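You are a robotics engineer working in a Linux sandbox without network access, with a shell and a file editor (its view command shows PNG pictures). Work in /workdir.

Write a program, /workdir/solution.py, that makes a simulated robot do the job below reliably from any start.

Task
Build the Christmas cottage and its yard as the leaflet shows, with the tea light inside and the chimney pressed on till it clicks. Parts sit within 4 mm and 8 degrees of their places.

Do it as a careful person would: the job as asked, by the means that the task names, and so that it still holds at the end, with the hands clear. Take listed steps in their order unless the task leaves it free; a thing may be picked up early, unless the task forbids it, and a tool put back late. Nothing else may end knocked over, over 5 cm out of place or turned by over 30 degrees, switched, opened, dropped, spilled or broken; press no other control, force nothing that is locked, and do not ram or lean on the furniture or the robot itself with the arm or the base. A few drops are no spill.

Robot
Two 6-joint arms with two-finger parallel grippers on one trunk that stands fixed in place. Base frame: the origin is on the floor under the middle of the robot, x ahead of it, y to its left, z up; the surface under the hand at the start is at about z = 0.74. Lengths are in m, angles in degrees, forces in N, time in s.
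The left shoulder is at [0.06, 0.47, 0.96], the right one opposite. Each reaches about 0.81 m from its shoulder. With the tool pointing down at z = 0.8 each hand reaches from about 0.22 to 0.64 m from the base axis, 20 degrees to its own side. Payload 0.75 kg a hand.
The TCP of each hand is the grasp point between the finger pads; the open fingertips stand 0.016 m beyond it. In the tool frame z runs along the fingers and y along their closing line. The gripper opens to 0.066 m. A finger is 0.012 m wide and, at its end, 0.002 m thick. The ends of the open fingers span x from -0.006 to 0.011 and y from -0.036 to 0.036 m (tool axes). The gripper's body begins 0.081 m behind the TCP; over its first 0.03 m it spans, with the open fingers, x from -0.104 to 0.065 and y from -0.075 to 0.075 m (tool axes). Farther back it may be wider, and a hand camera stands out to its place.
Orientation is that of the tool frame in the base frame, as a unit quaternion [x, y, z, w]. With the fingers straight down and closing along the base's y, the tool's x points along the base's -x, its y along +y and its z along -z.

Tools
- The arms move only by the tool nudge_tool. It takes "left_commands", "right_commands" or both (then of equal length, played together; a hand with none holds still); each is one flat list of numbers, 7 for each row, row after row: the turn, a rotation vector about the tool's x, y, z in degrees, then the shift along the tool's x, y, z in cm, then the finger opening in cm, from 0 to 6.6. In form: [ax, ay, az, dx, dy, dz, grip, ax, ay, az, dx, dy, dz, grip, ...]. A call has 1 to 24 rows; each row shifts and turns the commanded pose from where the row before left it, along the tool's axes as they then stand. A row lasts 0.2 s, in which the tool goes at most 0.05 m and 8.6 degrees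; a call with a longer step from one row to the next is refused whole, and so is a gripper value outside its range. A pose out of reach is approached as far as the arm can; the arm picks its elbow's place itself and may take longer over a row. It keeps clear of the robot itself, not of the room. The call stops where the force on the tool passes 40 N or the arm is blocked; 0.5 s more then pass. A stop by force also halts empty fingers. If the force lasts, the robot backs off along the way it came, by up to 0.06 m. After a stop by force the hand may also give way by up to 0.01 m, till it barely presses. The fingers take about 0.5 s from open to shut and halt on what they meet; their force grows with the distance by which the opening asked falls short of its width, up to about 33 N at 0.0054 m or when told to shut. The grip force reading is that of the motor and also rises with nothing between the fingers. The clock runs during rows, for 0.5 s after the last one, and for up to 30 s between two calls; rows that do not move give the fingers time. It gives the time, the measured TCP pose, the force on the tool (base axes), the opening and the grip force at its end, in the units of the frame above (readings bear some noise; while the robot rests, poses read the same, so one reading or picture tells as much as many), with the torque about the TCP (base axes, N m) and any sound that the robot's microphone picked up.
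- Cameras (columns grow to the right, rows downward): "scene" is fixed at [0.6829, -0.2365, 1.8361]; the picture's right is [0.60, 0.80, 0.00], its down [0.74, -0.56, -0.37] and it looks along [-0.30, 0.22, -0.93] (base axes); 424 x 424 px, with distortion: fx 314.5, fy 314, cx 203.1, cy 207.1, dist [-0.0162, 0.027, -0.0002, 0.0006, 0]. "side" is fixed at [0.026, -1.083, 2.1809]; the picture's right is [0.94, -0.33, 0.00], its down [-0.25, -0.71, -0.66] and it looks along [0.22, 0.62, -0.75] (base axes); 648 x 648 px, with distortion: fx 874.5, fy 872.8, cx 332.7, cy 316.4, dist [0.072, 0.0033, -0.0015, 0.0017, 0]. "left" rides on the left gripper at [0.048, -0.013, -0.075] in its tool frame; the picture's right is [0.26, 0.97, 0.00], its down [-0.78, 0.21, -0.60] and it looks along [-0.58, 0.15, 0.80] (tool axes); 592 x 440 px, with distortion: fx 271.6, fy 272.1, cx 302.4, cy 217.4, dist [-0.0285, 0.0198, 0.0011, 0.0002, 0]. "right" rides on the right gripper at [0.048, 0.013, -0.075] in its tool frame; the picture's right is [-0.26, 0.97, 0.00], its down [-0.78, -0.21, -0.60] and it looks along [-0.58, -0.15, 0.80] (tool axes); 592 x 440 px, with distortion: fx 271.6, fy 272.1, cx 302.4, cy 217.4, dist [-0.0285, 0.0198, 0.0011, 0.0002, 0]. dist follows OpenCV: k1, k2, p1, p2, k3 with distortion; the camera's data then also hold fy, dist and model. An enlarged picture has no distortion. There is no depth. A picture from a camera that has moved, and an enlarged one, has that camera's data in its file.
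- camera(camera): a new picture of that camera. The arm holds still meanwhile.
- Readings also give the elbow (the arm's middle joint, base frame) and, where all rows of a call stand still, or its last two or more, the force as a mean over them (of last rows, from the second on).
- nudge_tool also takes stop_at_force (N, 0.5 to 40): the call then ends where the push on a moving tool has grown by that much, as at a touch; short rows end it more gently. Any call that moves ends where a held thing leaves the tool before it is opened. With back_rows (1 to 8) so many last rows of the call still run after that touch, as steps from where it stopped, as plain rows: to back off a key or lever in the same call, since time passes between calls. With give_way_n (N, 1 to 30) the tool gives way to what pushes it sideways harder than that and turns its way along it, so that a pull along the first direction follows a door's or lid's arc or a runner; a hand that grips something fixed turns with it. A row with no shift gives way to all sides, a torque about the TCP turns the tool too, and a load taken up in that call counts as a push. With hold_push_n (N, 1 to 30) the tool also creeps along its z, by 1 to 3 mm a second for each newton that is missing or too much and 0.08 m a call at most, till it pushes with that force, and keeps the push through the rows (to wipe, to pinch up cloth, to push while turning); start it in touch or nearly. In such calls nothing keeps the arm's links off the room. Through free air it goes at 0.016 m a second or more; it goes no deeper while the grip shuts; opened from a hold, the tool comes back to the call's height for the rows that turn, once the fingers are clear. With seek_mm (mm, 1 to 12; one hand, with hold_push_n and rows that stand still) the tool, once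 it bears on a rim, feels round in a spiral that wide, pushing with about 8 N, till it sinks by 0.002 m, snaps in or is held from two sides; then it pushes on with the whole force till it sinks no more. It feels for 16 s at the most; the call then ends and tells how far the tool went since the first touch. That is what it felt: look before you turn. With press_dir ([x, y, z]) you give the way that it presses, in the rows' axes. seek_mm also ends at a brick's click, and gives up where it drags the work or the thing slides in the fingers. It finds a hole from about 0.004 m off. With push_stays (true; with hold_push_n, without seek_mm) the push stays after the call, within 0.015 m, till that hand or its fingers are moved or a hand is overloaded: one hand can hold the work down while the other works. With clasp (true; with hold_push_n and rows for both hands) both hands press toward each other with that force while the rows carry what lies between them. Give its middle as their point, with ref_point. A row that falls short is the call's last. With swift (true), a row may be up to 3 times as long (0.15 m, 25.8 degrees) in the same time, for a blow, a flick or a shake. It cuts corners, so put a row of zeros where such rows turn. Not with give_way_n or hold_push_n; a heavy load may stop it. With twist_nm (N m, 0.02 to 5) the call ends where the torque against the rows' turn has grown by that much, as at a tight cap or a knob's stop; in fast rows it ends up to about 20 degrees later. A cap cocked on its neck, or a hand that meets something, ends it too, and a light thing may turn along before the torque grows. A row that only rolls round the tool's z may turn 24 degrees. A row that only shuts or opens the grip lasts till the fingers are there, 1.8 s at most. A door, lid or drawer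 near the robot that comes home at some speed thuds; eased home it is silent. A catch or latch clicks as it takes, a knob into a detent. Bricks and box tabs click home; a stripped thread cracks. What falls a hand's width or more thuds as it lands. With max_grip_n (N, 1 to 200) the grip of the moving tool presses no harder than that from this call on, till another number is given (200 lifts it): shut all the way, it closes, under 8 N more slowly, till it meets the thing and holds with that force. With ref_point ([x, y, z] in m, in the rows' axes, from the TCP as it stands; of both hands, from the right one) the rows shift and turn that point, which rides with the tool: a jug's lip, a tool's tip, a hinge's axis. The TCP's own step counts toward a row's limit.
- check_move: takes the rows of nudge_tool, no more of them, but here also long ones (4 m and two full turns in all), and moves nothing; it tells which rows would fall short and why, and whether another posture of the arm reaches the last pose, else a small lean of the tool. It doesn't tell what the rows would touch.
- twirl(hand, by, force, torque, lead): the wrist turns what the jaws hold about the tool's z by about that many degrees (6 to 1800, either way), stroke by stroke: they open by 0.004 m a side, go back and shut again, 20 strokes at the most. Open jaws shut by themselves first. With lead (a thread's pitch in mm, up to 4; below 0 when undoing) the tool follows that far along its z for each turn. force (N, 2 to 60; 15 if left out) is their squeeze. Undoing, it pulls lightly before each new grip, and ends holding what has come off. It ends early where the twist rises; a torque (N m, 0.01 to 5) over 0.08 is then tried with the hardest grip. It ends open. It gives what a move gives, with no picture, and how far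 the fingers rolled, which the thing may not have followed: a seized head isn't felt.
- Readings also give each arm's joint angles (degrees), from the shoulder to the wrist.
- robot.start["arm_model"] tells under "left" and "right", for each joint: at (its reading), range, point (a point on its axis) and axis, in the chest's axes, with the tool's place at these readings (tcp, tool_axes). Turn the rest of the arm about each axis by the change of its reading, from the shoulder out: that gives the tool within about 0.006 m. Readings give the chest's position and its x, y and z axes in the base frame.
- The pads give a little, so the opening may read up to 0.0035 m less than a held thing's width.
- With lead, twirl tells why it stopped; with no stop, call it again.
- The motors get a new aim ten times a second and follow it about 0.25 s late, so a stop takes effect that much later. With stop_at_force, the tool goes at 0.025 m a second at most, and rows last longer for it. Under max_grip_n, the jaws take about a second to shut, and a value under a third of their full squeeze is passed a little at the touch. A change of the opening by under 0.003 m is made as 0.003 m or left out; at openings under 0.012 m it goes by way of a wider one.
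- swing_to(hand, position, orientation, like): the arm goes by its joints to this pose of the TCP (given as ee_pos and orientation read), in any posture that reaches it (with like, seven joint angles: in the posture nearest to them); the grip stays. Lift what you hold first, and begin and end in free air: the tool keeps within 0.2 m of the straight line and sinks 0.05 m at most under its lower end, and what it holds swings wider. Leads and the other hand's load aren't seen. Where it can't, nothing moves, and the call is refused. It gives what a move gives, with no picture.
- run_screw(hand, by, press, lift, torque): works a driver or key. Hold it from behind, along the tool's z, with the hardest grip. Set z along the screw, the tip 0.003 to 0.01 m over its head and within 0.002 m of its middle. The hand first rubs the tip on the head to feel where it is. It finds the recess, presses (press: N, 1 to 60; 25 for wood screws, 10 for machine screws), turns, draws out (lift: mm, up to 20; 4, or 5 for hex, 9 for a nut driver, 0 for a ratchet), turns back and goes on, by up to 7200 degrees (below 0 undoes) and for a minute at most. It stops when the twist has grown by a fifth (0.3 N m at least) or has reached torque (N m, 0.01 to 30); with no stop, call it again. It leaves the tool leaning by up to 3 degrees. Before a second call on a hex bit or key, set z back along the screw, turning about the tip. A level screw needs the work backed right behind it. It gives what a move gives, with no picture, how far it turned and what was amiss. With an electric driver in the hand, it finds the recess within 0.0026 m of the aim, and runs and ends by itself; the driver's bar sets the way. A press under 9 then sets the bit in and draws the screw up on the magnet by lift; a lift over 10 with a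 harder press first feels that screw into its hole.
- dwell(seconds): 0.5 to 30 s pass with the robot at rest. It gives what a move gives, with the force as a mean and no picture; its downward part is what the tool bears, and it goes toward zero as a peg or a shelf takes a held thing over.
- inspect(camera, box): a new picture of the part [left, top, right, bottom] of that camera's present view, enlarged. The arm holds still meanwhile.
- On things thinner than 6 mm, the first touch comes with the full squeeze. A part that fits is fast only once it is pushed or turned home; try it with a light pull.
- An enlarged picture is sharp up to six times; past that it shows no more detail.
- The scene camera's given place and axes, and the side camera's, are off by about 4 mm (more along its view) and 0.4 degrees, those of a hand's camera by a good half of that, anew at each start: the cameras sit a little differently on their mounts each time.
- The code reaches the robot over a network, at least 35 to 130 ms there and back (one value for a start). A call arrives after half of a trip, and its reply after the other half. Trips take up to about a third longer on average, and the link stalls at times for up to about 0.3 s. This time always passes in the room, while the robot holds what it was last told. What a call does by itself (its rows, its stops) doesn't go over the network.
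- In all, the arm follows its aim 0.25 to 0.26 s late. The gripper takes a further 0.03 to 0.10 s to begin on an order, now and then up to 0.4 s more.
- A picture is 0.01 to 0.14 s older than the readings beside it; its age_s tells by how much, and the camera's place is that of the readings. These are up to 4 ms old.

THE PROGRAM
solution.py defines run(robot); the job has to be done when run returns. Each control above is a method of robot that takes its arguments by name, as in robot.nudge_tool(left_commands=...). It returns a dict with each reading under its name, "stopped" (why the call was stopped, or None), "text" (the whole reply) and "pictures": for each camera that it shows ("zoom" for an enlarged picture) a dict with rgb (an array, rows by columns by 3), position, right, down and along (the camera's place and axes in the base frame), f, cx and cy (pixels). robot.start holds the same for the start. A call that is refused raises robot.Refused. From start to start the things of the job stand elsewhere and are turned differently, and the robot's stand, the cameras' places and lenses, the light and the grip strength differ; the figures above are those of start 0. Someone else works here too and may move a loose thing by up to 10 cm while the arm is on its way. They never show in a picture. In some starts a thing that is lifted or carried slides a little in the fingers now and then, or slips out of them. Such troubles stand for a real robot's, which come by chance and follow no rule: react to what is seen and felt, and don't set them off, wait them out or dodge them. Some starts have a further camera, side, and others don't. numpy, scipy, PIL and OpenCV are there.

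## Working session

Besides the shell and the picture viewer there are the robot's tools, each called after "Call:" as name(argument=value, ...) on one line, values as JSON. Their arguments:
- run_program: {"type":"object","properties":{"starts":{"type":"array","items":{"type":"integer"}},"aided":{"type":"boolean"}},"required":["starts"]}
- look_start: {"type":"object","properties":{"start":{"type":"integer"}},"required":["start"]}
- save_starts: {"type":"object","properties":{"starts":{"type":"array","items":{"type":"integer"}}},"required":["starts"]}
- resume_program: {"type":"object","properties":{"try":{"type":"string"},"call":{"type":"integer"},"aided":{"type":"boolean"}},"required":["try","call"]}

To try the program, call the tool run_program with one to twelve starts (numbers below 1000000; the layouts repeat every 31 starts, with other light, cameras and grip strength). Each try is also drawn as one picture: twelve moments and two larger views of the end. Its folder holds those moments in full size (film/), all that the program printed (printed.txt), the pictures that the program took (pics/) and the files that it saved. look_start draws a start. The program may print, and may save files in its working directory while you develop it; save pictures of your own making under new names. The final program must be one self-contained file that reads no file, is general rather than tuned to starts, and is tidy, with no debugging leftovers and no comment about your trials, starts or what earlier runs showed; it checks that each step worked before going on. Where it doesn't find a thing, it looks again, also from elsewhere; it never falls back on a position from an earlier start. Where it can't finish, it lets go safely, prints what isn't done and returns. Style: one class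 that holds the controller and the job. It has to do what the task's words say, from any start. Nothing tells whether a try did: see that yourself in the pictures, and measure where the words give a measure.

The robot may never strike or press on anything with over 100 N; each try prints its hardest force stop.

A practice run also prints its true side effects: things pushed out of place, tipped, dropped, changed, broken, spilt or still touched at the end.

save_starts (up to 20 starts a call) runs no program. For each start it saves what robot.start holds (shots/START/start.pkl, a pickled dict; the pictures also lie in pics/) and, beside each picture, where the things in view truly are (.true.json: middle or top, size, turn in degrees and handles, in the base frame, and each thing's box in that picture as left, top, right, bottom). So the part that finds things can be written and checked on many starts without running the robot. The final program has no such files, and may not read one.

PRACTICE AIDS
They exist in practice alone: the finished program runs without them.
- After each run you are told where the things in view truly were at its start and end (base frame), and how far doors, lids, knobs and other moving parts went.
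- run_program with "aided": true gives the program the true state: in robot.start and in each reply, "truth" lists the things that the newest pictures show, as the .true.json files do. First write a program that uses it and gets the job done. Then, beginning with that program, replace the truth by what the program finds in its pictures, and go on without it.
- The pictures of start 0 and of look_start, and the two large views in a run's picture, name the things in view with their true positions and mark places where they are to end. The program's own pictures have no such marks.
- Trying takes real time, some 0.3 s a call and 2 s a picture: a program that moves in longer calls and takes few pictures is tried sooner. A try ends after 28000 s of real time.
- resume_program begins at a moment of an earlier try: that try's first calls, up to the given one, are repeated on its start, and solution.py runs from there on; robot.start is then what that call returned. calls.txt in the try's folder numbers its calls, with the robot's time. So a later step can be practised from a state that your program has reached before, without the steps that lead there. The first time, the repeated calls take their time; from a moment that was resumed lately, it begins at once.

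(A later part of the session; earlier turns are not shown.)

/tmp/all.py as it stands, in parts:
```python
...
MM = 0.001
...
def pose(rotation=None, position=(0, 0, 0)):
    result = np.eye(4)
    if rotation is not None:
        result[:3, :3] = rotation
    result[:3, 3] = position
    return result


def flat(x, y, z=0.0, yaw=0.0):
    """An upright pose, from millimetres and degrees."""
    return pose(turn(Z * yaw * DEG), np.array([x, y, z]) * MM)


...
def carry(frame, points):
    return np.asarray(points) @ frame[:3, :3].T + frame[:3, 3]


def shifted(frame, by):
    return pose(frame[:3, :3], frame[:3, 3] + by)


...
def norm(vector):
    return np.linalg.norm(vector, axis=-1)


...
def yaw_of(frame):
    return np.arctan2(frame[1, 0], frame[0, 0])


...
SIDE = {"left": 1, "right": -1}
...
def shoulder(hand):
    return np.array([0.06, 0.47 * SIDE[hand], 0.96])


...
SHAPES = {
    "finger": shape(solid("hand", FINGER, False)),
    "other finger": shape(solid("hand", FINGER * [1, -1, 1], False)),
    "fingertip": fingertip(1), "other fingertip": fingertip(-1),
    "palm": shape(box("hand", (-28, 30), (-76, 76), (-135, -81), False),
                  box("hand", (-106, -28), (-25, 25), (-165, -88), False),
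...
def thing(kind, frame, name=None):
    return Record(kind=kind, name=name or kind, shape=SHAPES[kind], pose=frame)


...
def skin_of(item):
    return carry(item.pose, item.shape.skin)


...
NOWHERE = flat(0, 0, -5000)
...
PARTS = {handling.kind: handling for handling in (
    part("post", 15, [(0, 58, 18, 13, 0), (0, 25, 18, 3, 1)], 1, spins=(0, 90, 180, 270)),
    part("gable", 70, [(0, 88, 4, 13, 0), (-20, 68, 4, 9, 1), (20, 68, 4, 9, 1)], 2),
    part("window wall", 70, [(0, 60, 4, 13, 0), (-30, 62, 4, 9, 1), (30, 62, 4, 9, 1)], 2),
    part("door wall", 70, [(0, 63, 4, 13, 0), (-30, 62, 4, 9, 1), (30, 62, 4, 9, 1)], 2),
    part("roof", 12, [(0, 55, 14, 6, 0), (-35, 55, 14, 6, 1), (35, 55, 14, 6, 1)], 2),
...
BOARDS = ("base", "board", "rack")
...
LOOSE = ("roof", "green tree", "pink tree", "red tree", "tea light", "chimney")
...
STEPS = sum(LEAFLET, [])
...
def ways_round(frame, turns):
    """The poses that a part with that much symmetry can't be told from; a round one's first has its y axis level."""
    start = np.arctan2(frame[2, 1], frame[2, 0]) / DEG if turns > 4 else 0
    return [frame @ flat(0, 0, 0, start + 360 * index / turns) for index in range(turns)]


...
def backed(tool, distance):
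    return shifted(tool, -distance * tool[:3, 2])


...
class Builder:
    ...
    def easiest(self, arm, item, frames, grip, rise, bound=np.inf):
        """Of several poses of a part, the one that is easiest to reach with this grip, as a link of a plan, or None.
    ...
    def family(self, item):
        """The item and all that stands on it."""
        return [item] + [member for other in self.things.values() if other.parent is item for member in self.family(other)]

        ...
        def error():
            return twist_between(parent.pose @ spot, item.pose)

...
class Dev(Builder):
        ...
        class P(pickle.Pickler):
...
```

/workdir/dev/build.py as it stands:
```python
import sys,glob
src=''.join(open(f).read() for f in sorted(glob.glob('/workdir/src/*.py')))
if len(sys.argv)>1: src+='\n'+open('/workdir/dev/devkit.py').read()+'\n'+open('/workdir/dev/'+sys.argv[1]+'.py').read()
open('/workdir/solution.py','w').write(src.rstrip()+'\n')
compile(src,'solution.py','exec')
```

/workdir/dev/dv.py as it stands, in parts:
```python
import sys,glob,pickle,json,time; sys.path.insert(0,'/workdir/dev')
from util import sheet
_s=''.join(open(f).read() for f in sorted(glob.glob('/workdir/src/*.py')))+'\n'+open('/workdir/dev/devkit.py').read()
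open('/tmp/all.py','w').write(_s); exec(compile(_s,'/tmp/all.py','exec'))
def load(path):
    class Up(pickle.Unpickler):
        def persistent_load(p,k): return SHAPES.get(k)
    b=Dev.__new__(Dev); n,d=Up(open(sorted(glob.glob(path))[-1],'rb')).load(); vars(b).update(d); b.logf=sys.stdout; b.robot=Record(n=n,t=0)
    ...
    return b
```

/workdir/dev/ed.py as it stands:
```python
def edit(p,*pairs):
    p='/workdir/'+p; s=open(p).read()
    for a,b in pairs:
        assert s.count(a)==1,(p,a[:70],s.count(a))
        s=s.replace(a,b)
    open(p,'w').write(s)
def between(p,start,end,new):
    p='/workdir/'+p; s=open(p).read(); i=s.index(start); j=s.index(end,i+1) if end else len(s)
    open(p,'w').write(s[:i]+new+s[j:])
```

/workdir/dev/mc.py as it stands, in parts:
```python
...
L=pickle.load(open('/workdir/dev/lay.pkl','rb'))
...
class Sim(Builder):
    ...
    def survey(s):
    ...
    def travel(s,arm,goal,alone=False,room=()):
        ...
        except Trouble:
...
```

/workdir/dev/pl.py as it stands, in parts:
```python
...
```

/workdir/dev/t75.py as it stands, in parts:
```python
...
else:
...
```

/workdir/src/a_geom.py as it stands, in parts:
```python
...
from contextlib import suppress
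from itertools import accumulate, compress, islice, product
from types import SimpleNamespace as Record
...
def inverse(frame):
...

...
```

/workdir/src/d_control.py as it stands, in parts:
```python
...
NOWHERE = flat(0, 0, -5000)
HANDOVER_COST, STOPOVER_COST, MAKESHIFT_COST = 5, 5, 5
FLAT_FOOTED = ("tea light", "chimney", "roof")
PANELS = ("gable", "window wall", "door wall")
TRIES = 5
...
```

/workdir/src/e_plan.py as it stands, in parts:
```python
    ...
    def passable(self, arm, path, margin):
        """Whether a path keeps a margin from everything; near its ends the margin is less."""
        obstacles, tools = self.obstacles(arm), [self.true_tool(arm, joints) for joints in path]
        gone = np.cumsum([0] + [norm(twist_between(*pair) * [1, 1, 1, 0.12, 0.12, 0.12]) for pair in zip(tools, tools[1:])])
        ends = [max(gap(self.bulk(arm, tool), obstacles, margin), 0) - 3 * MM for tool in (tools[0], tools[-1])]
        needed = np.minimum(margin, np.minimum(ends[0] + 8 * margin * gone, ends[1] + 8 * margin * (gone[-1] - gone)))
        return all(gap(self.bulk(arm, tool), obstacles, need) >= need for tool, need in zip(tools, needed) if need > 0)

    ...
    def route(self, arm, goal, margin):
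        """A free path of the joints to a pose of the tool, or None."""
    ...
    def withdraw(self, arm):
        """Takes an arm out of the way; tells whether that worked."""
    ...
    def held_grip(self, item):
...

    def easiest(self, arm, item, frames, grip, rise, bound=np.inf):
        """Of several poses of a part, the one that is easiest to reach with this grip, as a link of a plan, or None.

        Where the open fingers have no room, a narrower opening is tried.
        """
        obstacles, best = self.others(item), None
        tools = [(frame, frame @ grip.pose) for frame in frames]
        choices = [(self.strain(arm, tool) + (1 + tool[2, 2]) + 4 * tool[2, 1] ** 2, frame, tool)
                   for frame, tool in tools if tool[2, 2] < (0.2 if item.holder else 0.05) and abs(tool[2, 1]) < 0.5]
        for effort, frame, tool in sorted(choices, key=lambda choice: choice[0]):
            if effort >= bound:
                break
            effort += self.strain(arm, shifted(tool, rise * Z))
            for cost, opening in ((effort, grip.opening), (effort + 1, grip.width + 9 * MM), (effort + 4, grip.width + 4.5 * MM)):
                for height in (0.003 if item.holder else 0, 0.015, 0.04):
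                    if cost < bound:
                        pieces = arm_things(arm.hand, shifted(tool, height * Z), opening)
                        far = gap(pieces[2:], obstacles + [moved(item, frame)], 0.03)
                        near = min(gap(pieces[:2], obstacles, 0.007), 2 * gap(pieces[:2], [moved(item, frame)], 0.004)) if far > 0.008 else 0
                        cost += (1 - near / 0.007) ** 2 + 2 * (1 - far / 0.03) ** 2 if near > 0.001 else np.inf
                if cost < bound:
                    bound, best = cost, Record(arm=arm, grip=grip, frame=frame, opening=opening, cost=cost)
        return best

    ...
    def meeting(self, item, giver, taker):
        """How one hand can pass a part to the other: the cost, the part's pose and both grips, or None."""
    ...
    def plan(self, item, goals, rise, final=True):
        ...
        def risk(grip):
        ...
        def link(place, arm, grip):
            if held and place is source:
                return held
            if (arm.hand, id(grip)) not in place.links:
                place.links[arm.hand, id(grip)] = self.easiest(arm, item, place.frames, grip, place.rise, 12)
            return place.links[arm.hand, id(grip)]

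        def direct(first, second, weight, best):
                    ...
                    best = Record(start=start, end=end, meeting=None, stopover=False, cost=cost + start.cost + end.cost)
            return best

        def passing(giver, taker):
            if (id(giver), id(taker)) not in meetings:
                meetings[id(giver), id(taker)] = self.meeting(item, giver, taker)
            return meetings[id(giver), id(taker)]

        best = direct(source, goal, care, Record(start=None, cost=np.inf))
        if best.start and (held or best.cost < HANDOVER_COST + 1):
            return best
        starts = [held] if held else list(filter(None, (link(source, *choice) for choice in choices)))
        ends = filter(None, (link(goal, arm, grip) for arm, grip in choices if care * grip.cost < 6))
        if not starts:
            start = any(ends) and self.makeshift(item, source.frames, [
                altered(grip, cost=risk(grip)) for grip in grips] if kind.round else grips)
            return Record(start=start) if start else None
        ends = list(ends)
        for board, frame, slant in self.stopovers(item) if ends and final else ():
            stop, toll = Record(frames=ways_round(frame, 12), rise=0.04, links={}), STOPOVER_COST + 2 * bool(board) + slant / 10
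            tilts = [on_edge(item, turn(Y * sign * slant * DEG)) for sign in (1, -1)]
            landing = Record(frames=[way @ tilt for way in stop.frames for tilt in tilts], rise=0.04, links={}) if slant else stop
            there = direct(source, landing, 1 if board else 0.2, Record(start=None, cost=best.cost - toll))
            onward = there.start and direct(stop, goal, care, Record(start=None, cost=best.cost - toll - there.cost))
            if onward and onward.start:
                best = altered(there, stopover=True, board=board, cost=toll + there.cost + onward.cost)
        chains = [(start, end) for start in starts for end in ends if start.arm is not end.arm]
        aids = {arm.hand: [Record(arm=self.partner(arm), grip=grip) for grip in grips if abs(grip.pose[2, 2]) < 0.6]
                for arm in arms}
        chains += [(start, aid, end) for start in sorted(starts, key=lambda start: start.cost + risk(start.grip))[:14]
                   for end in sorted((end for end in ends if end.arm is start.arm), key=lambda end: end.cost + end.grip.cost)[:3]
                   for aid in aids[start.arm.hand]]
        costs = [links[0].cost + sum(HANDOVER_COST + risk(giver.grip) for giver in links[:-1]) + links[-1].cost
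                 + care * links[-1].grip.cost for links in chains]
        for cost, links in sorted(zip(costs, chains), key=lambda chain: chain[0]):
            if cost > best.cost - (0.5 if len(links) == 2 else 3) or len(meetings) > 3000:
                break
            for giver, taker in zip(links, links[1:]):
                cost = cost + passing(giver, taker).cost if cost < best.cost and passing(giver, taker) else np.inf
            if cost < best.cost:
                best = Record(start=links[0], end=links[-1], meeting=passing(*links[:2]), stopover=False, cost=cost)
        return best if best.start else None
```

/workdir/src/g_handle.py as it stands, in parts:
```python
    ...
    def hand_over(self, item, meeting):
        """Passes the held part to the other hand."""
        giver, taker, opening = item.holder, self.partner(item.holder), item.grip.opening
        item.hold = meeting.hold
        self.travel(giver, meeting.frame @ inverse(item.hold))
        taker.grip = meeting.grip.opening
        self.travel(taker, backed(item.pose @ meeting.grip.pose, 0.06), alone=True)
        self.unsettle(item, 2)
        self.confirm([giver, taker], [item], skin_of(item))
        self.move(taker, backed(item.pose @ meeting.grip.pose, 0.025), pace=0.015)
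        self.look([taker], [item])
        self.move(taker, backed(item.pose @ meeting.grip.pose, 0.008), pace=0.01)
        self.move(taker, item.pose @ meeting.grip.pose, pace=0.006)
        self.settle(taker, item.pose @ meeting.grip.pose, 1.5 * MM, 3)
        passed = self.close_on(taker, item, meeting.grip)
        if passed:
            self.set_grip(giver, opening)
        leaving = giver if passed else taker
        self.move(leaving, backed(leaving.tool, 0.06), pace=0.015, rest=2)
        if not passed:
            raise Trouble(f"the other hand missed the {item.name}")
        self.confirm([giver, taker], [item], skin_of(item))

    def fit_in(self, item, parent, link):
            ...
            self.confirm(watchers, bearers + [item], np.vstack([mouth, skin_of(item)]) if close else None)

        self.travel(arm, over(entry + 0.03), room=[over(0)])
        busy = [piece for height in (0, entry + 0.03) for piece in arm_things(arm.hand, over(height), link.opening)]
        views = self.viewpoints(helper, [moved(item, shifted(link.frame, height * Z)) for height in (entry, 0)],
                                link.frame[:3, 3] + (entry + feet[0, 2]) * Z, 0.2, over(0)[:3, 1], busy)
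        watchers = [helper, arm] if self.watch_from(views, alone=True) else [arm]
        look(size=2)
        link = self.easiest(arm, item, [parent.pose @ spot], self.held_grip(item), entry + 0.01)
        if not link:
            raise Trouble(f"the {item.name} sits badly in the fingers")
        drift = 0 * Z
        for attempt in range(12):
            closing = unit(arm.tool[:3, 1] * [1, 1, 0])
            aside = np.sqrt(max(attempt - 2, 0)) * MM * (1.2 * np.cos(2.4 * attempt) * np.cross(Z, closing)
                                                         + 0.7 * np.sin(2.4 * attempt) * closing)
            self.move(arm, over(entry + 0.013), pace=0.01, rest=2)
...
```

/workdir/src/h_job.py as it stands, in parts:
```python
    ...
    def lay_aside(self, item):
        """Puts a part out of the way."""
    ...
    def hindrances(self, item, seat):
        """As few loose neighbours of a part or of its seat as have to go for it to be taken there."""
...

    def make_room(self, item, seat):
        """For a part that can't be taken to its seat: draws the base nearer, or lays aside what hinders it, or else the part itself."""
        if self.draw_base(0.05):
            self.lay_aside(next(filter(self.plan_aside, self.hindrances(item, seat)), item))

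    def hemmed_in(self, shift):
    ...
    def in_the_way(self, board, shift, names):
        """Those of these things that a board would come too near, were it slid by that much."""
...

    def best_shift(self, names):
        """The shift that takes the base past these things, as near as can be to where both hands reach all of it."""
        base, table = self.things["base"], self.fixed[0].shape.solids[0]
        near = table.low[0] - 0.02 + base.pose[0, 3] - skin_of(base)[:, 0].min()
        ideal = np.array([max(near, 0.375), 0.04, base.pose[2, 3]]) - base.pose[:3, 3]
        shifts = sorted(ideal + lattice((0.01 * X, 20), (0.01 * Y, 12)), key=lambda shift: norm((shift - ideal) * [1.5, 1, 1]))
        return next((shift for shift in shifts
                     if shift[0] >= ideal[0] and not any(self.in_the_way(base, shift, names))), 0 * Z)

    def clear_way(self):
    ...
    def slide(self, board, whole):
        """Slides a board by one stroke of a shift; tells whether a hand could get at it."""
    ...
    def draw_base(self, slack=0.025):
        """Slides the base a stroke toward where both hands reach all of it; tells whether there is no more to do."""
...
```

```bash
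cd /workdir && sed -n 1,255p src/b_shapes.py
```

```text
# ---------------------------------------------------------------- shapes, in millimetres

COLOURS = {
    "hand": (56, 56, 56), "table": (110, 122, 110), "board": (148, 132, 112), "snow": (198, 198, 198),
    "floor": (189, 167, 134), "stone": (153, 148, 142), "hole": (33, 33, 33), "brass": (174, 150, 108),
    "walnut": (87, 68, 59), "pane": (165, 136, 82), "door": (98, 46, 40), "slate": (91, 102, 94),
    "pine": (150, 128, 98), "wax": (200, 198, 188), "flame": (190, 162, 100), "brick": (152, 87, 74),
    "iron": (65, 63, 63), "tip": (52, 52, 52), "green": (62, 78, 64), "pink": (139, 98, 96), "red": (102, 54, 52),
    "board side": (84, 73, 63), "snow side": (122, 122, 121),
}
MATERIAL = {name: index for index, name in enumerate(COLOURS)}
PALETTE = np.array(list(COLOURS.values()), float)
BRISTLY = [MATERIAL[name] for name in ("green", "pink", "red")]
ALIKE = [(MATERIAL["snow"], MATERIAL["wax"]), (MATERIAL["board"], MATERIAL["pine"])]  # told apart only by light and shade
GROUNDS = [MATERIAL[name] for name in ("table", "board", "snow")]
WHITES = [MATERIAL[name] for name in ("snow", "wax")]
SHADED = [MATERIAL[name] for name in ("board side", "snow side")]


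def solid(material, corners, traced=True):
    """A convex body: its bounding planes, its triangles, and points along its edges."""
    corners = np.asarray(corners, float) * MM
    hull = ConvexHull(corners)
    _, first, face = np.unique(np.round(hull.equations, 6) + 0.0, axis=0, return_index=True, return_inverse=True)
    planes, marks = hull.equations[first], []
    for index, triangle in enumerate(hull.simplices):
        for corner, other in enumerate(hull.neighbors[index]):
            if other > index and face[other] != face[index]:
                start, end = corners[np.delete(triangle, corner)]
                length = norm(end - start)
                count = int(np.ceil(length / (1.5 * MM)))
                marks += [np.r_[start + (end - start) * (step + 0.5) / count, (end - start) / length,
                                planes[face[index], :3], planes[face[other], :3], length / count,
                                MATERIAL[material]] for step in range(count)]
    low, high = corners.min(0), corners.max(0)
    return Record(material=MATERIAL[material], planes=planes, corners=corners[hull.vertices], low=low, high=high,
                  middle=(low + high) / 2, radius=norm(corners - (low + high) / 2).max(), marks=np.array(marks),
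                  triangles=corners[hull.simplices], normals=hull.equations[:, :3], area=hull.area, traced=traced)


def outside(body, points):
    """About how far points lie outside a convex body."""
    return (points @ body.planes[:, :3].T + body.planes[:, 3]).max(-1)


def patches(solids, count=240):
    """Samples of the outer surface, as rows of: point, normal times area, material."""
    rows, random, whole = [], np.random.default_rng(0), sum(body.area for body in solids)
    for body in solids:
        number = max(int(count * body.area / whole), 4)
        sizes = np.cumsum(norm(np.cross(*np.diff(body.triangles, axis=1).transpose(1, 0, 2))))
        chosen = np.searchsorted(sizes, (np.arange(number) + 0.5) / number * sizes[-1])
        points = np.einsum("nk,nkd->nd", random.dirichlet(np.ones(3), number), body.triangles[chosen])
        bare = np.all([outside(other, points + 0.05 * MM * body.normals[chosen]) > 0 for other in solids], 0)
        rows.append(np.c_[points, body.normals[chosen] * body.area / number, np.full(number, body.material)][bare])
    return np.vstack(rows)


def box(material, xs, ys, zs, traced=True):
    return solid(material, [(x, y, z) for x in xs for y in ys for z in zs], traced)


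def lathe(material, profile, x=0.0, y=0.0, sides=24, traced=True):
    """A body of revolution, from (radius, height) pairs."""
    angles = (np.arange(sides) + 0.5) * 2 * np.pi / sides
    return solid(material, [(x + r * np.cos(a), y + r * np.sin(a), z) for r, z in profile for a in angles], traced)


def ball(material, radius, height):
    return lathe(material, [(radius * np.cos(a), height + radius * np.sin(a)) for a in np.arange(-80, 81, 16) * DEG])


def peg(radius, x=0.0, material="pine"):
    return lathe(material, [(radius - 1, -12), (radius, -11), (radius, 0)], x, sides=16)


def bore(radius, x, y):
    return lathe("hole", [(radius, 0), (radius, 0.1)], x, y, sides=16)


def socket(x, y):
    return box("hole", (x - 5.2, x + 5.2), (y - 5.2, y + 5.2), (0, 0.1))


def slab(material, outline, thickness):
    """A flat body, from its outline in x and z."""
    return solid(material, [(x, side * thickness / 2, z) for x, z in outline for side in (-1, 1)])


def bounds(solids, skin):
    """Some bodies, points on their surface, and the balls and boxes round them."""
    middle = (skin.min(0) + skin.max(0)) / 2
    middles, radii, lows, highs = map(np.array, zip(*[(body.middle, body.radius, body.low, body.high) for body in solids]))
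    return Record(solids=solids, skin=skin, middle=middle, radius=norm(skin - middle).max(),
                  middles=middles, radii=radii, lows=lows, highs=highs)


def shape(*solids):
    marks = np.vstack([body.marks for body in solids if body.traced] or [np.zeros((0, 14))])
    skin = np.vstack([body.corners for body in solids] + [body.marks[:, :3] for body in solids])
    skin = skin[np.unique(np.round(skin / (3 * MM)), axis=0, return_index=True)[1]]
    return Record(**vars(bounds(solids, skin)), points=marks[:, 0:3], along=marks[:, 3:6],
                  faces=(marks[:, 6:9], marks[:, 9:12]), length=marks[:, 12], material=marks[:, 13].astype(int),
                  lot=np.arange(len(marks)) * 0.6180339887 % 1, patches=patches(solids))


def plate(material, outline, thickness):
    """A board. Its sides are mostly in shade, and only the edges of its top are sharp."""
    return (solid(material, [(x, y, z) for x, y in outline for z in (-0.1, 0)]),
            solid(material + " side", [(x, y, z) for x, y in outline for z in (-thickness, -0.1)], False))


def window(x, z, width=16.6, height=24.6):
    return [box(material, (x - width / 2 + rim, x + width / 2 - rim), (-depth, depth),
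                (z - height / 2 + rim, z + height / 2 - rim)) for material, rim, depth in (("iron", 0, 2.1), ("pane", 1, 2.2))]


def flange(xs, ys):
    """A strip beside a post's groove, whose mouth flares."""
    return solid("walnut", [(x, y, z) for x in xs for y in ys for z in (0, 65)]
                 + [(np.sign(x) * max(abs(x), 4.4), np.sign(y) * max(abs(y), 4.4), 70) for x in xs for y in ys])


def tree(colour, radius, height):
    return shape(peg(3.5), lathe("pine", [(11, 0), (11, 13.5)]), lathe("pine", [(2, 13.5), (2, 18.5)], sides=6),
                 lathe(colour, [(radius, 18.5), (1.5, height)]))


SOCKETS = [(-53, -2), (53, -2), (53, 72), (-53, 72)]
YARD_HOLES = {"green tree": (-103, 62), "pink tree": (-100, -20), "red tree": (103, 55),
              "snowman": (92, -35), "lamp": (-35, -48)}
BOARD_HOLES = {"green tree": (-90, 95), "pink tree": (-5, 95), "red tree": (80, 95),
               "snowman": (-15, 0), "lamp": (-90, 0)}
CLIPS = [(-105, -50), (-25, -50), (25, -50), (105, -50), (-109, 10), (-61, 10), (-109, 85), (-61, 85)]
OUTLINE = [(sx * x, sy * y) for x, y in ((130, 94), (122, 102)) for sx in (-1, 1) for sy in (-1, 1)]
SQUARE = [(x, y) for x in (-135, 135) for y in (-140, 140)]
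STONE = [(10.3 * np.sin(a), -8 * np.cos(a)) for a in np.arange(7) * 2 * np.pi / 7]

FINGER = np.array([(x, y, z) for xs, ys, z in (((-3, 10), (-0.5, 2.5), 17.5), ((-19, 24), (2, 21), -32),
                                               ((-26, 33), (3, 29), -58), ((-22, 28), (3, 29), -90))
                   for x in xs for y in ys])
FINGERTIP = np.array([(-1.2, 0, 17.2), (8.8, 0, 17.2), (-1.2, 1.4, 17.2), (8.8, 1.4, 17.2),
                      (-17.3, 4.2, -30), (22.3, 4.2, -30), (-17.3, 19.8, -30), (18.75, 19.8, -30)])


def fingertip(side):
    body = solid("tip", FINGERTIP * [1, side, 1])
    body.marks = body.marks[body.marks[:, 2] > -24 * MM]
    return shape(body)


SHAPES = {
    "finger": shape(solid("hand", FINGER, False)),
    "other finger": shape(solid("hand", FINGER * [1, -1, 1], False)),
    "fingertip": fingertip(1), "other fingertip": fingertip(-1),
    "palm": shape(box("hand", (-28, 30), (-76, 76), (-135, -81), False),
                  box("hand", (-106, -28), (-25, 25), (-165, -88), False),
                  box("hand", (-35, 35), (-36, 36), (-240, -135), False)),
    "lens": shape(box("hand", (30, 67), (-29, 29), (-102, -68), False)),
    "forearm": shape(box("hand", (-32, 32), (-32, 32), (-330, 30), False)),
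    "backdrop": shape(box("table", (-900, 900), (-900, 900), (200, 220), False)),
    "base": shape(
        *plate("snow", OUTLINE, 20),
        box("floor", (-44, 44), (7, 63), (0, 0.1)),
        lathe("brass", [(23.5, 0), (23.5, 5)], 0, 35),
        *[solid("stone", [(x + u, y + v, z) for u, v in STONE for z in (0, 0.1)])
          for x, y in ((2, -20), (-2, -42), (2, -64), (-2, -86))],
        *[socket(x, y) for x, y in SOCKETS],
        *[bore(3.8, x, y) for x, y in YARD_HOLES.values()],
        *[bore(3.4, x, -86) for x in (-86, -30, 30, 86)]),
    "rack": shape(*plate("board", SQUARE, 18), *[socket(x, -110) for x in (-100, -34, 32, 98)],
                  *[box("board", (x - 5, x + 5), (y + 2.4 * side, y + 8.4 * side), (0, 15), False)
                    for x, y in CLIPS for side in (-1, 1)]),
    "board": shape(*plate("board", SQUARE, 18),
                   *[bore(3.8, x, y) for x, y in BOARD_HOLES.values()],
                   *[bore(3.4, x, y) for x in (47, 103) for y in (-50, -105)]),
    "post": shape(box("walnut", (-9, 4), (-9, 4), (0, 70)), flange((4, 9), (-9, -2.4)), flange((-9, -2.4), (4, 9)),
                  flange((2.4, 9), (2.4, 9)), box("pine", (-4.9, 4.9), (-4.9, 4.9), (-15, 0))),
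    "gable": shape(slab("snow", [(-32.2, 0), (32.2, 0), (32.2, 83), (0, 108.2), (-32.2, 83)], 4),
                   *window(0, 37), *window(0, 77.7, 13.6, 13.6)),
    "window wall": shape(box("snow", (-48, 48), (-2, 2), (0, 70)),
                         *[body for x in (-28, 0, 28) for body in window(x, 37)]),
    "door wall": shape(box("snow", (-48, 48), (-2, 2), (0, 70)), box("door", (-11, 11), (-2.5, 2.5), (1.5, 47.5)),
                       *[body for x in (-29, 29) for body in window(x, 37)]),
    "roof": shape(*[solid("slate", [(x, side * y, z) for x in (-70, 70) for y, z in ((58.4, 0), (60.6, 3.5), (0, 50.7), (0, 45.5))])
                    for side in (-1, 1)],
                  box("walnut", (-70, 70), (-7, 7), (45.5, 60.5)), lathe("pine", [(3.5, 60.5), (3.5, 71.5), (2.5, 72.5)], sides=16)),
    "chimney": shape(lathe("brick", [(8.5, 0), (8.5, 26.5)]), lathe("snow", [(10.5, 26.5), (10.5, 31)]),
                     lathe("hole", [(4, -0.1), (4, 0)], sides=12, traced=False)),
    "tea light": shape(lathe("wax", [(19, 0), (19, 18)]),
                       lathe("flame", [(3, 18), (4.3, 24), (1, 36)], sides=12)),
    "green tree": tree("green", 17.6, 105), "red tree": tree("red", 15.8, 85), "pink tree": tree("pink", 15.6, 68),
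    "snowman": shape(peg(3.5), ball("snow", 16, 15), ball("snow", 11.5, 38), lathe("red", [(10.5, 28), (10.5, 32)]),
                     lathe("iron", [(11, 47), (11, 49)]), lathe("iron", [(7, 49), (7.5, 60)])),
    "lamp": shape(peg(3.5, material="iron"), lathe("iron", [(8, 0), (7, 12), (3, 18)]),
                  lathe("iron", [(2.7, 18), (2.7, 60.2)], sides=12), lathe("flame", [(6, 60.2), (8.2, 76.2)]),
                  lathe("iron", [(9.5, 76.2), (9.5, 78.4), (1.5, 85)])),
    "fence": shape(*[box("pine", (x - 4.25, x + 4.25), (-4.25, 4.25), (0, 36)) for x in (-28, 28)],
                   *[slab("pine", [(x - 3.4, 2), (x + 3.4, 2), (x + 3.4, 28.6), (x, 34.3), (x - 3.4, 28.6)], 5.7) for x in (-14, 0, 14)],
                   *[box("pine", (-36, 36), (-1.2, 1.2), (z - 2, z + 2)) for z in (9, 22.4)],
                   peg(3, -28), peg(3, 28)),
}


def thing(kind, frame, name=None):
    return Record(kind=kind, name=name or kind, shape=SHAPES[kind], pose=frame)


def fixture(body):
    """A part of the room. Only the points of other things are tried against it."""
    return Record(kind="room", name="room", pose=np.eye(4), shape=bounds([body], body.corners))


def moved(item, frame):
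    return Record(kind=item.kind, name=item.name, shape=item.shape, pose=frame)


def fingers(tool, opening):
    return [thing("finger", tool @ pose(None, Y * opening / 2)),
            thing("other finger", tool @ pose(None, -Y * opening / 2))]


def arm_things(hand, tool, opening):
    """The fingers, the palm, the forearm and the camera of an arm whose tool is there."""
    wrist = tool[:3, 3] - HAND * tool[:3, 2]
    joints = joints_for(hand, tool)
    elbow = shoulder(hand) if joints is None else chain(hand, joints)[1][2]
    return fingers(tool, opening) + [thing("palm", tool), thing("forearm", pose(tip_over(Z, unit(wrist - elbow)), wrist)),
                                     thing("lens", tool)]


def skin_of(item):
    return carry(item.pose, item.shape.skin)


def middle_of(item):
    return carry(item.pose, item.shape.middle)


def gap(first, second, limit):
    """About how far apart two groups of things are, up to a limit."""
    middles, radii = np.reshape([middle_of(other) for other in second], (-1, 3)), [other.shape.radius for other in second]
    for one in first:
        for other, distance in zip(second, norm(middles - middle_of(one)) - radii - one.shape.radius):
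            for hull, probe in ((one, other), (other, one)) if distance < limit else ():
                points = carry(inverse(hull.pose) @ probe.pose, probe.shape.skin).T.copy()
                boxes = np.all((points.min(1) < hull.shape.highs + limit) & (points.max(1) > hull.shape.lows - limit), 1)
                for body in compress(hull.shape.solids, boxes):
                    near = np.all((points < body.high[:, None] + limit) & (points > body.low[:, None] - limit), 0)
                    limit = outside(body, points.T[near]).min(initial=limit)
                    if limit <= 0:
                        return limit
    return limit
```

```bash
cd /workdir/dev && cat > t80.py <<'EOF'
# seat reach map
from mc import *
def seats(b,frame):
    T=b.things
    for it in T.values(): it.pose=NOWHERE
    T['base'].pose=frame; bad=[]
    for n,p,s in STEPS:
        it=T[n]; seat=T[p].pose@s; k=PARTS[it.kind]; fr=ways_round(seat,k.turns); best=12
        for g in k.grips:
            if g.cost<6 and best>3:
                for arm in b.arms.values():
                    l=b.easiest(arm,it,fr,g,k.entry+.02,best)
                    if l: best=l.cost
        if best>6: bad.append('%s %s'%(n[:3]+n[-1],'X' if best==12 else '%.0f'%best))
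        it.pose=seat
    return bad
if __name__=='__main__':
    near=float(sys.argv[1]); b=Sim(116,open('/dev/null','w')); b.survey(); b.fixed=b.fixed[:3]
    for a in b.arms.values(): a.error[:]=0
    for yaw in eval(sys.argv[2]):
        for y in range(-80,161,30):
            F=flat(0,y,760,yaw); F[0,3]=max(.375,near*MM-.02-skin_of(thing('base',F))[:,0].min())
            print(yaw,'x%.0f y%d'%(F[0,3]*1e3,y),'; '.join(seats(b,F)),flush=True)
EOF
export OMP_NUM_THREADS=1 OPENBLAS_NUM_THREADS=1; time python t80.py 370 "(-105,-90,-75,0,15,90,180)"; cat /tmp/mc_a.txt | tail -n +6
```

```text
-105 x480 y-80 
-105 x480 y-50 
-105 x480 y-20 winl X
-105 x480 y10 winl X
-105 x480 y40 winl X
-105 x480 y70 winl X
-105 x480 y100 winl X
-105 x480 y130 
-105 x480 y160 
-90 x452 y-80 
-90 x452 y-50 
-90 x452 y-20 winl X
-90 x452 y10 winl X
-90 x452 y40 
-90 x452 y70 
-90 x452 y100 
-90 x452 y130 
-90 x452 y160 
-75 x480 y-80 winl X
-75 x480 y-50 winl X
-75 x480 y-20 winl X
-75 x480 y10 winl X
-75 x480 y40 
-75 x480 y70 
-75 x480 y100 
-75 x480 y130 
-75 x480 y160 
0 x480 y-80 rede X
0 x480 y-50 rede X
0 x480 y-20 
0 x480 y10 
0 x480 y40 
0 x480 y70 
0 x480 y100 snon 7
0 x480 y130 snon X
0 x480 y160 
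15 x500 y-80 
15 x500 y-50 
15 x500 y-20 
15 x500 y10 dool X
15 x500 y40 snon X
15 x500 y70 snon X; fen2 X
15 x500 y100 snon X; fen2 X
15 x500 y130 snon X; fen2 X
15 x500 y160 
90 x452 y-80 
90 x452 y-50 
90 x452 y-20 
90 x452 y10 
90 x452 y40 
90 x452 y70 
90 x452 y100 
90 x452 y130 fen1 6
90 x452 y160 
180 x480 y-80 pine X; fen1 7
180 x480 y-50 fen1 6
180 x480 y-20 fen1 6
180 x480 y10 fen1 6
180 x480 y40 
180 x480 y70 
180 x480 y100 
180 x480 y130 gree 7
180 x480 y160 
117 ok 135s n=535 A:chimney; h:gree; h:pink; h:red ; h:fenc
118 ok 67s n=527 moved; T:moved; h:gree; h:fenc
real	1m5.110s
user	1m4.241s
sys	0m0.048s
```

```bash
cd /workdir/dev && cat > t81.py <<'EOF'
from mc import *
for k in sorted(L,key=lambda k:L[k]['fixed'][0][:,0].min()):
    l=L[k]; t=l['fixed'][0]/MM; P=l['poses']
    rad=lambda n:min(norm((carry(P[n],SHAPES[n].middle)-shoulder(h))[:2]) for h in SIDE)*1e3
    print(k,'near %.0f yo %.0f'%(t[:,0].min(),t[:,1].max()-612),*['%s %.0f,%.0f/%.0f'%(n,*P[n][:2,3]*1e3,np.degrees(yaw_of(P[n]))) for n in BOARDS],'rad',*['%.0f'%rad(n) for n in LOOSE])
EOF
export OMP_NUM_THREADS=1 OPENBLAS_NUM_THREADS=1; python t81.py
```

```text
8 near 215 yo 98 base 422,127/-159 board 436,-200/-84 rack 404,452/-95 rad 431 593 552 502 234 527
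1 near 225 yo 53 base 473,77/-87 board 420,-238/-90 rack 421,400/-83 rad 458 631 624 445 399 575
16 near 230 yo -2 base 443,13/-92 board 428,-290/-90 rack 430,329/-98 rad 502 528 506 440 496 507
24 near 270 yo -2 base 496,17/-91 board 493,-276/-94 rack 444,332/-96 rad 495 602 562 541 382 432
7 near 270 yo -2 base 522,20/-95 board 451,-301/-96 rack 470,349/-98 rad 550 617 514 486 378 252
18 near 270 yo -2 base 416,-24/-93 board 454,-329/-84 rack 484,349/-81 rad 530 534 510 636 356 489
4 near 270 yo -7 base 479,24/-11 board 462,-307/-89 rack 472,317/-85 rad 538 587 524 528 291 514
2 near 270 yo 3 base 505,39/-98 board 444,-275/-93 rack 480,354/-92 rad 545 559 329 566 411 411
15 near 270 yo 98 base 488,111/-90 board 466,-178/-93 rack 453,432/-103 rad 498 646 581 519 464 586
14 near 270 yo -2 base 465,27/87 board 473,-285/-93 rack 453,313/-89 rad 498 595 652 542 327 589
19 near 275 yo -2 base 520,-5/-84 board 471,-308/-87 rack 489,336/-105 rad 531 680 277 673 553 306
26 near 275 yo 3 base 492,50/-91 board 465,-285/-85 rack 475,350/-98 rad 499 703 307 499 373 495
23 near 275 yo 3 base 506,10/-98 board 487,-319/-74 rack 480,324/-81 rad 546 558 546 559 414 450
9 near 275 yo 8 base 458,30/-172 board 477,-283/-91 rack 456,358/-95 rad 510 547 546 521 574 481
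5 near 275 yo -2 base 519,16/-91 board 466,-306/-90 rack 464,342/-95 rad 530 637 530 584 246 416
21 near 280 yo 3 base 448,6/-89 board 495,-285/-86 rack 461,313/-84 rad 566 549 517 462 434 526
6 near 280 yo 13 base 516,-1/14 board 512,-295/-83 rack 472,327/-107 rad 509 600 576 562 523 324
27 near 320 yo 98 base 570,134/84 board 521,-191/-90 rack 510,435/-92 rad 515 517 731 629 580 691
30 near 325 yo 3 base 544,22/179 board 510,-291/-91 rack 548,323/-92 rad 580 676 471 725 479 448
28 near 325 yo 3 base 519,28/-14 board 523,-290/-90 rack 500,337/-90 rad 532 621 591 406 437 369
25 near 325 yo -2 base 522,14/-2 board 565,-295/-88 rack 515,333/-95 rad 598 656 507 612 686 380
20 near 325 yo 48 base 578,65/-89 board 527,-250/-90 rack 513,391/-105 rad 518 656 386 684 469 523
22 near 325 yo 8 base 503,18/-89 board 556,-288/-92 rack 499,353/-90 rad 566 652 315 590 553 591
17 near 325 yo 48 base 527,45/-6 board 498,-274/-92 rack 502,363/-98 rad 531 607 619 633 482 363
12 near 325 yo 53 base 548,97/-96 board 502,-224/-90 rack 506,390/-91 rad 522 633 318 698 611 475
29 near 370 yo 3 base 592,17/-83 board 571,-302/-94 rack 612,361/-90 rad 639 694 742 735 584 417
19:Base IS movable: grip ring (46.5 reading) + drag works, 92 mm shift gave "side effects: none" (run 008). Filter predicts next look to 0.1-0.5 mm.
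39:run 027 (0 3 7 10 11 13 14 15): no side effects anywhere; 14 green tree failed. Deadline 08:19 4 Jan
```

```bash
cd /workdir/dev && export OMP_NUM_THREADS=1 OPENBLAS_NUM_THREADS=1; time python t80.py 325 "(-105,-90,-75,-15,0,15,75,90,105,165,180,195)" | grep -v " $"; python t80.py 275 "(-105,-90,-75,-15,0,15,75,90,105,165,180,195)" | grep -v " $"; cat /tmp/mc_a.txt | tail -n +8
```

```text
-105 x435 y40 winl X
-75 x435 y-50 winl X
-15 x455 y10 rede X
-15 x455 y40 rede 7
15 x455 y100 snon X
105 x435 y40 fen1 6
105 x435 y70 fen1 6
105 x435 y100 fen1 6
165 x455 y-80 pine X; fen1 6
165 x455 y-50 pine X; fen1 6
165 x455 y-20 fen1 6
165 x455 y10 fen1 6
180 x435 y-80 fen1 6
180 x435 y-50 fen1 6
195 x455 y-80 fen1 6
165 x405 y-80 fen1 6
165 x405 y-50 fen1 6
119 ok 79s n=541 h:gree; h:fenc
120 ok 86s n=548 h:chim; h:pink; h:lamp; h:fenc*2
121 ok 58s n=528 moved; T:moved; h:chim; h:red 
real	1m56.843s
user	1m53.564s
sys	0m0.055s
```

```bash
cd /workdir && cat > /tmp/e1.py <<'EOF'
import sys; sys.path.insert(0,'/workdir/dev')
from ed import *
edit('src/h_job.py',
('''    def make_room(self, item, seat):
        """For a part that can't be taken to its seat: draws the base nearer, or lays aside what hinders it, or else the part itself."""
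        if self.draw_base(0.05):
            self.lay_aside(next(filter(self.plan_aside, self.hindrances(item, seat)), item))
''','''    def within_reach(self, item, seat, shift):
        """Whether a hand could set a part into its seat, were the base slid by that much."""
        kind, members = PARTS[item.kind], self.family(self.things["base"])
        for member in members:
            member.pose = shifted(member.pose, shift)
        result = any(self.easiest(arm, item, ways_round(shifted(seat, shift), kind.turns), grip, kind.entry + 0.02)
                     for grip in kind.grips if grip.cost < WORST_GRIP for arm in self.arms.values())
        for member in members:
            member.pose = shifted(member.pose, -shift)
        return result

    def make_room(self, item, seat):
        """For a part that can't be taken to its seat: slides the base, or lays aside what hinders, or else the part itself."""
        shift = self.best_shift(BOARDS[1:] + LOOSE, lambda shift: all(
            self.within_reach(item, seat, shift + miss) for miss in (0.015 * Y, -0.015 * Y)))
        if norm(shift) <= 0.05 * self.within_reach(item, seat, 0 * Z) or not self.slide(self.things["base"], shift):
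            self.lay_aside(next(filter(self.plan_aside, self.hindrances(item, seat)), item))
'''),
('''    def best_shift(self, names):
        """The shift that takes the base past these things, as near as can be to where both hands reach all of it."""''',
'''    def best_shift(self, names, useful=lambda shift: True):
        """The useful shift that takes the base past these things, as near as can be to where both hands reach all of it."""'''),
('''        return next((shift for shift in shifts
                     if shift[0] >= ideal[0] and not any(self.in_the_way(base, shift, names))), 0 * Z)
''','''        free = (shift for shift in shifts if shift[0] >= ideal[0] and not any(self.in_the_way(base, shift, names)))
        return next(filter(useful, islice(free, 60)), 0 * Z)
'''))
edit('src/e_plan.py',
('def easiest(self, arm, item, frames, grip, rise, bound=np.inf):','def easiest(self, arm, item, frames, grip, rise, bound=12):'),
('self.easiest(arm, item, place.frames, grip, place.rise, 12)','self.easiest(arm, item, place.frames, grip, place.rise)'),
('if care * grip.cost < 6))','if care * grip.cost < WORST_GRIP))'))
edit('src/g_handle.py',
('self.held_grip(item), entry + 0.01)','self.held_grip(item), entry + 0.01, np.inf)'))
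edit('src/d_control.py',
('HANDOVER_COST, STOPOVER_COST, MAKESHIFT_COST = 5, 5, 5\n','HANDOVER_COST, STOPOVER_COST, MAKESHIFT_COST = 5, 5, 5\nWORST_GRIP = 6                                                # the cost past which a grip is no good for seating a part\n'))
EOF
python /tmp/e1.py; grep -n "easiest(" src/*.py | cut -c1-170; cat dev/dv.py; python dev/build.py exp19; cd dev;  export OMP_NUM_THREADS=1 OPENBLAS_NUM_THREADS=1; grep -v "^ " /tmp/mc/110.txt | grep -n -A14 "===== pink" | cut -c1-170 | head -40; ls /tmp/mc/110*; grep -n kept /tmp/mc/110.txt /tmp/mc/100.txt
```

```text
src/e_plan.py:144:    def easiest(self, arm, item, frames, grip, rise, bound=12):
src/e_plan.py:177:            link = grip.cost < best.cost and self.easiest(arm, item, frames, grip, 0.04, best.cost - grip.cost)
src/e_plan.py:260:                place.links[arm.hand, id(grip)] = self.easiest(arm, item, place.frames, grip, place.rise)
src/g_handle.py:147:        link = self.easiest(arm, item, [parent.pose @ spot], self.held_grip(item), entry + 0.01, np.inf)
src/g_handle.py:213:        links = [self.easiest(arm, item, ways_round(item.pose, 24), grip, 0.04) for arm in self.arms.values() for grip in grips]
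src/h_job.py:141:        result = any(self.easiest(arm, item, ways_round(shifted(seat, shift), kind.turns), grip, kind.entry + 0.02)
import sys,glob,pickle,json,time; sys.path.insert(0,'/workdir/dev')
from util import sheet
_s=''.join(open(f).read() for f in sorted(glob.glob('/workdir/src/*.py')))+'\n'+open('/workdir/dev/devkit.py').read()
open('/tmp/all.py','w').write(_s); exec(compile(_s,'/tmp/all.py','exec'))
def load(path):
    class Up(pickle.Unpickler):
        def persistent_load(p,k): return SHAPES.get(k)
    b=Dev.__new__(Dev); n,d=Up(open(sorted(glob.glob(path))[-1],'rb')).load(); vars(b).update(d); b.logf=sys.stdout; b.robot=Record(n=n,t=0)
    b.fixed=[fixture(f.shape.solids[0]) for f in b.fixed]
    for t in b.things.values(): t.faults=getattr(t,'faults',[])
    return b
49:[355] ===== pink tree
50-[355] PLAN pink tree 23.3s none
51-[355] kept 1 room pink tree
52-[355] PLAN pink tree 23.1s none
53-[355] ASIDE pink tree
54-[355] PLAN pink tree 0.1s start right 135/r3 0.57 end right 135/r3 0.14  = 2.1
55-[363] PLAN pink tree 0.0s start right 135/r3 0.00 end right 135/r3 0.14  = 1.5
56-[372] PLAN pink tree 36.2s none
57-[372] kept 2 room pink tree
58-[372] PLAN pink tree 35.0s none
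59-[372] ASIDE pink tree
60-[372] PLAN pink tree 0.2s start right 105/r0 0.02 end right 105/r0 0.00  = 0.7
61-[380] PLAN pink tree 0.0s start right 105/r0 0.00 end right 105/r0 0.00  = 0.7
62-[389] PLAN pink tree 36.2s none
63-[389] kept 3 room pink tree
/tmp/mc/110.pkl
/tmp/mc/110.txt
/tmp/mc/110_1.pkl
/tmp/mc/110_2.pkl
/tmp/mc/110_3.pkl
/tmp/mc/110_4.pkl
/tmp/mc/110_5.pkl
/tmp/mc/110_6.pkl
/tmp/mc/110.txt:51:[355] kept 1 room pink tree
/tmp/mc/110.txt:57:[372] kept 2 room pink tree
/tmp/mc/110.txt:63:[389] kept 3 room pink tree
/tmp/mc/110.txt:69:[406] kept 4 room pink tree
/tmp/mc/110.txt:75:[423] kept 5 room pink tree
/tmp/mc/110.txt:83:[449] kept 6 way hand_over
/tmp/mc/110.txt:126:    if s.kept>5: raise RuntimeError('many')
```

```bash
cd /workdir/dev;  export OMP_NUM_THREADS=1 OPENBLAS_NUM_THREADS=1; python t75.py 110_1 "pink tree" | head -6 | cut -c1-250; python t75.py 110_6; head -1 /tmp/mc/110.txt; sed -n 75,84p /tmp/mc/110.txt | cut -c1-150; cat /tmp/mc_a.txt | tail -n +11
```

```text
pink tree [ 663.41 -145.08  752.46] axis [ 0.96  0.04 -0.28] seat [397.36 -59.33 760.  ]
  left take 0 []
  left set 0 []
  right take 7 ['0.6 135 r3', '0.9 -135 r3', '1.5 150 r3', '1.7 -135 r0', '2.1 -119 r3', '2.3 135 r0', '2.3 119 r3']
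  right set 23 ['0.0 10 r2', '0.1 -20 r2', '0.1 20 r2', '0.1 -10 r2', '0.1 -29 r2', '0.2 29 r2', '0.4 0 r2', '0.5 29 r1']
    r t-119 r3 down20 roll-14 strain 1.3+1.4 far 30 base near 7.0 base
left True from [ 0.13 -0.07  0.91] [ 0.53 -0.14 -0.84] [ 93.23  36.38  70.18 -34.77  71.73  90.22] 50 finger-base 
 to [0.31 0.2  1.04] [ 0.3  -0.8  -0.52] [  28.97  -21.7   133.04   67.29   39.45 -110.77] 27 finger-other finger 
 other [0.31 0.15 1.06] [ 0.14  0.78 -0.62]
0.025 False 14 7
0.012 False 15 14
0.005 False 16 14
[0] LAYOUT near 225 base [467.  63.]/89; board [ 438. -253.]/-92; rack [444. 381.]/-103; roof [514. 288.]/-107; green tree [ 536. -167.]/0; pink tree [ 663. -145.]/106; red tree [ 530. -337.]/0; tea light [ 270. -377.]/42; chimney [ 417. -442.]/86;
[423] kept 5 room pink tree
[423] PLAN pink tree 36.0s none
[423] ASIDE pink tree
[423] PLAN pink tree 0.2s start right 90/r0 0.12 end right 90/r0 0.05  = 0.6
[431] PLAN pink tree 0.0s start right 90/r0 0.00 end right 90/r0 0.03  = 0.5
[440] ===== red tree
[440] PLAN red tree 8.7s start right 59/r2 0.50 end left 45/r0 0.29 meet 45/r0 1.3 = 9.4
[448] PLAN red tree 5.5s start right 60/r2 0.00 end left 45/r0 0.29 meet 45/r0 1.3 = 8.9
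[449] kept 6 way hand_over
Traceback (most recent call last):
122 ok 88s n=595 h:wind; F:green tree; h:gree*2; h:red ; h:lamp; h:fenc*2
```

```bash
cd /workdir && cat > /tmp/e2.py <<'EOF'
import sys; sys.path.insert(0,'/workdir/dev')
from ed import *
edit('src/e_plan.py',
('''        chains += [(start, aid, end) for start in sorted(starts, key=lambda start: start.cost + risk(start.grip))[:14]
                   for end in sorted((end for end in ends if end.arm is start.arm), key=lambda end: end.cost + end.grip.cost)[:3]
                   for aid in aids[start.arm.hand]]
''','''        chains += [(start, aid, end) for start, end in product(varied(starts, 5, 0), varied(ends, 3, 1))
                   if start.arm is end.arm for aid in aids[start.arm.hand]]
'''),
('''            for giver, taker in zip(links, links[1:]):
''','''            for taker, giver in pairwise(links[::-1]):
'''),
('''        best = direct(source, goal, care, Record(start=None, cost=np.inf))
''','''        def varied(links, count, weight):
            holds = {}
            for each in sorted(links, key=lambda each: each.cost + weight * each.grip.cost):
                holds.setdefault((each.arm.hand, each.grip.rank), []).append(each)
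            return [each for alike in holds.values() for each in alike[:count]]

        best = direct(source, goal, care, Record(start=None, cost=np.inf))
'''),
('for pair in zip(tools, tools[1:])','for pair in pairwise(tools)'))
edit('src/a_geom.py',('islice, product','islice, pairwise, product'))
edit('src/g_handle.py',
('''        item.hold = meeting.hold
        self.travel(giver, meeting.frame @ inverse(item.hold))
        taker.grip = meeting.grip.opening
''','''        item.hold, taker.grip = meeting.hold, meeting.grip.opening
        self.travel(giver, meeting.frame @ inverse(item.hold))
        if not self.route(taker, backed(meeting.frame @ meeting.grip.pose, 0.06), 0.012):  # it is trapped behind the giver
            self.withdraw(giver)
            self.withdraw(taker)
            self.travel(giver, meeting.frame @ inverse(item.hold))
'''))
EOF
python /tmp/e2.py; cd dev; export OMP_NUM_THREADS=1 OPENBLAS_NUM_THREADS=1; python mc.py "[110,116]"; grep -A12 "===== pink" /tmp/mc/110.txt | cut -c1-150; grep -A22 "===== tea" /tmp/mc/116.txt | cut -c1-150;  cat /tmp/mc_a.txt | tail -n +12
```

```text
110 FAIL pink tree 185s n=476 A:pink tree*5; h:red ; EXC
116 FAIL window wall 113s n=359 T:left*2; h:post*2; T:right; A:green tree; h:gree*2; h:gabl; A:window wall; h:wind; T:no finger gets under the window wall*9
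[355] ===== pink tree
[355] PLAN pink tree 9.9s none
[355] kept 1 room pink tree
[355] PLAN pink tree 9.6s none
[355] ASIDE pink tree
[355] PLAN pink tree 0.2s start right 135/r3 0.57 end right 135/r3 0.14  = 2.1
[363] PLAN pink tree 0.0s start right 135/r3 0.00 end right 135/r3 0.14  = 1.5
[372] PLAN pink tree 11.1s none
[372] kept 2 room pink tree
[372] PLAN pink tree 10.5s none
[372] ASIDE pink tree
[372] PLAN pink tree 0.2s start right 105/r0 0.02 end right 105/r0 0.00  = 0.7
[380] PLAN pink tree 0.0s start right 105/r0 0.00 end right 105/r0 0.00  = 0.7
--
[476] ===== pink tree
[476] PLAN pink tree 10.6s none
[476] kept 6 room pink tree
Traceback (most recent call last):
  File "/workdir/dev/mc.py", line 128, in <module>
    with contextlib.redirect_stdout(o): b.work()
                                        ~~~~~~^^
  File "/tmp/all.py", line 2437, in work
    self.assemble()
    ~~~~~~~~~~~~~^^
  File "/tmp/all.py", line 2416, in assemble
    self.persist(self.build, *step)
    ~~~~~~~~~~~~^^^^^^^^^^^^^^^^^^^
[157] ===== tea light
[157] PLAN tea light 0.9s none
[157] kept 1 room tea light
[157] drag base [468.26  -9.95 760.  ] [ -4.   -20.05   0.  ]
[163] TOW right 5.35 [ 0.1   0.61 -0.79] [-25.14 -95.17   0.05] [-0. -0. -1. -0.  0.  0.]
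[164] stroke [ -4.   -20.05   0.  ] [ -4.   -20.05 -19.57   0.     0.     0.  ]
[168] PLAN tea light 1.6s none
[168] kept 2 room tea light
[168] PLAN tea light 5.6s start right -45/r0 2.01 end right -45/r0 0.35 STOP [ 440. -280.  758.] = 11.3
[168] PLAN tea light 5.6s start right -45/r0 2.01 end right -45/r0 0.35 STOP [ 440. -280.  758.] = 11.3
[168] PLAN tea light 6.0s start right -45/r0 2.01 end right -45/r0 0.35 STOP [ 440. -280.  758.] = 11.3
[168] PLAN tea light 5.9s start right -45/r0 2.01 end right -45/r0 0.35 STOP [ 440. -280.  758.] = 11.3
[168] PLAN tea light 1.6s none
[168] PLAN tea light 5.7s start right -45/r0 2.01 end right -45/r0 0.35 STOP [ 440. -280.  758.] = 11.3
[168] PLAN tea light 5.7s start right -45/r0 2.01 end right -45/r0 0.35 STOP [ 440. -280.  758.] = 11.3
[168] PLAN green tree 2.2s start right 20/r1 0.06 end right 150/r3 2.31 meet 75/r0 0.0 = 15.8
[168] ASIDE green tree
[168] PLAN green tree 2.2s start right 20/r1 0.06 end right 150/r3 2.31 meet 75/r0 0.0 = 15.8
[176] PLAN green tree 0.7s start right 20/r1 0.00 end right 150/r3 2.17 meet 75/r0 0.0 = 15.6
[188] PLAN green tree 0.2s start left 75/r0 0.00 end right 150/r3 2.17 meet 150/r3 0.7 = 9.6
[200] PLAN green tree 0.0s start right 150/r3 0.00 end right 150/r3 2.17  = 3.9
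[209] PLAN tea light 5.9s start right -45/r0 2.01 end right -45/r0 0.35 STOP [ 440. -280.  758.] = 11.3
[217] PLAN tea light 4.0s start right -45/r0 0.00 end right -45/r0 0.29 STOP [ 440. -280.  758.] = 9.0
123 ok 55s n=506 h:chim; h:red 
124 FAIL window wall 45s n=336 moved; T:moved; T:left; A:window wall*5; h:wind; S:right*5; EXC
125 ok 74s n=513 h:gree
126 ok 62s n=512 h:gree; h:pink; h:lamp; h:fenc
127 FAIL window wall 27s n=280 h:post*2; h:tea ; T:left; A:window wall; h:wind; T:no finger gets under the window wall*9
```

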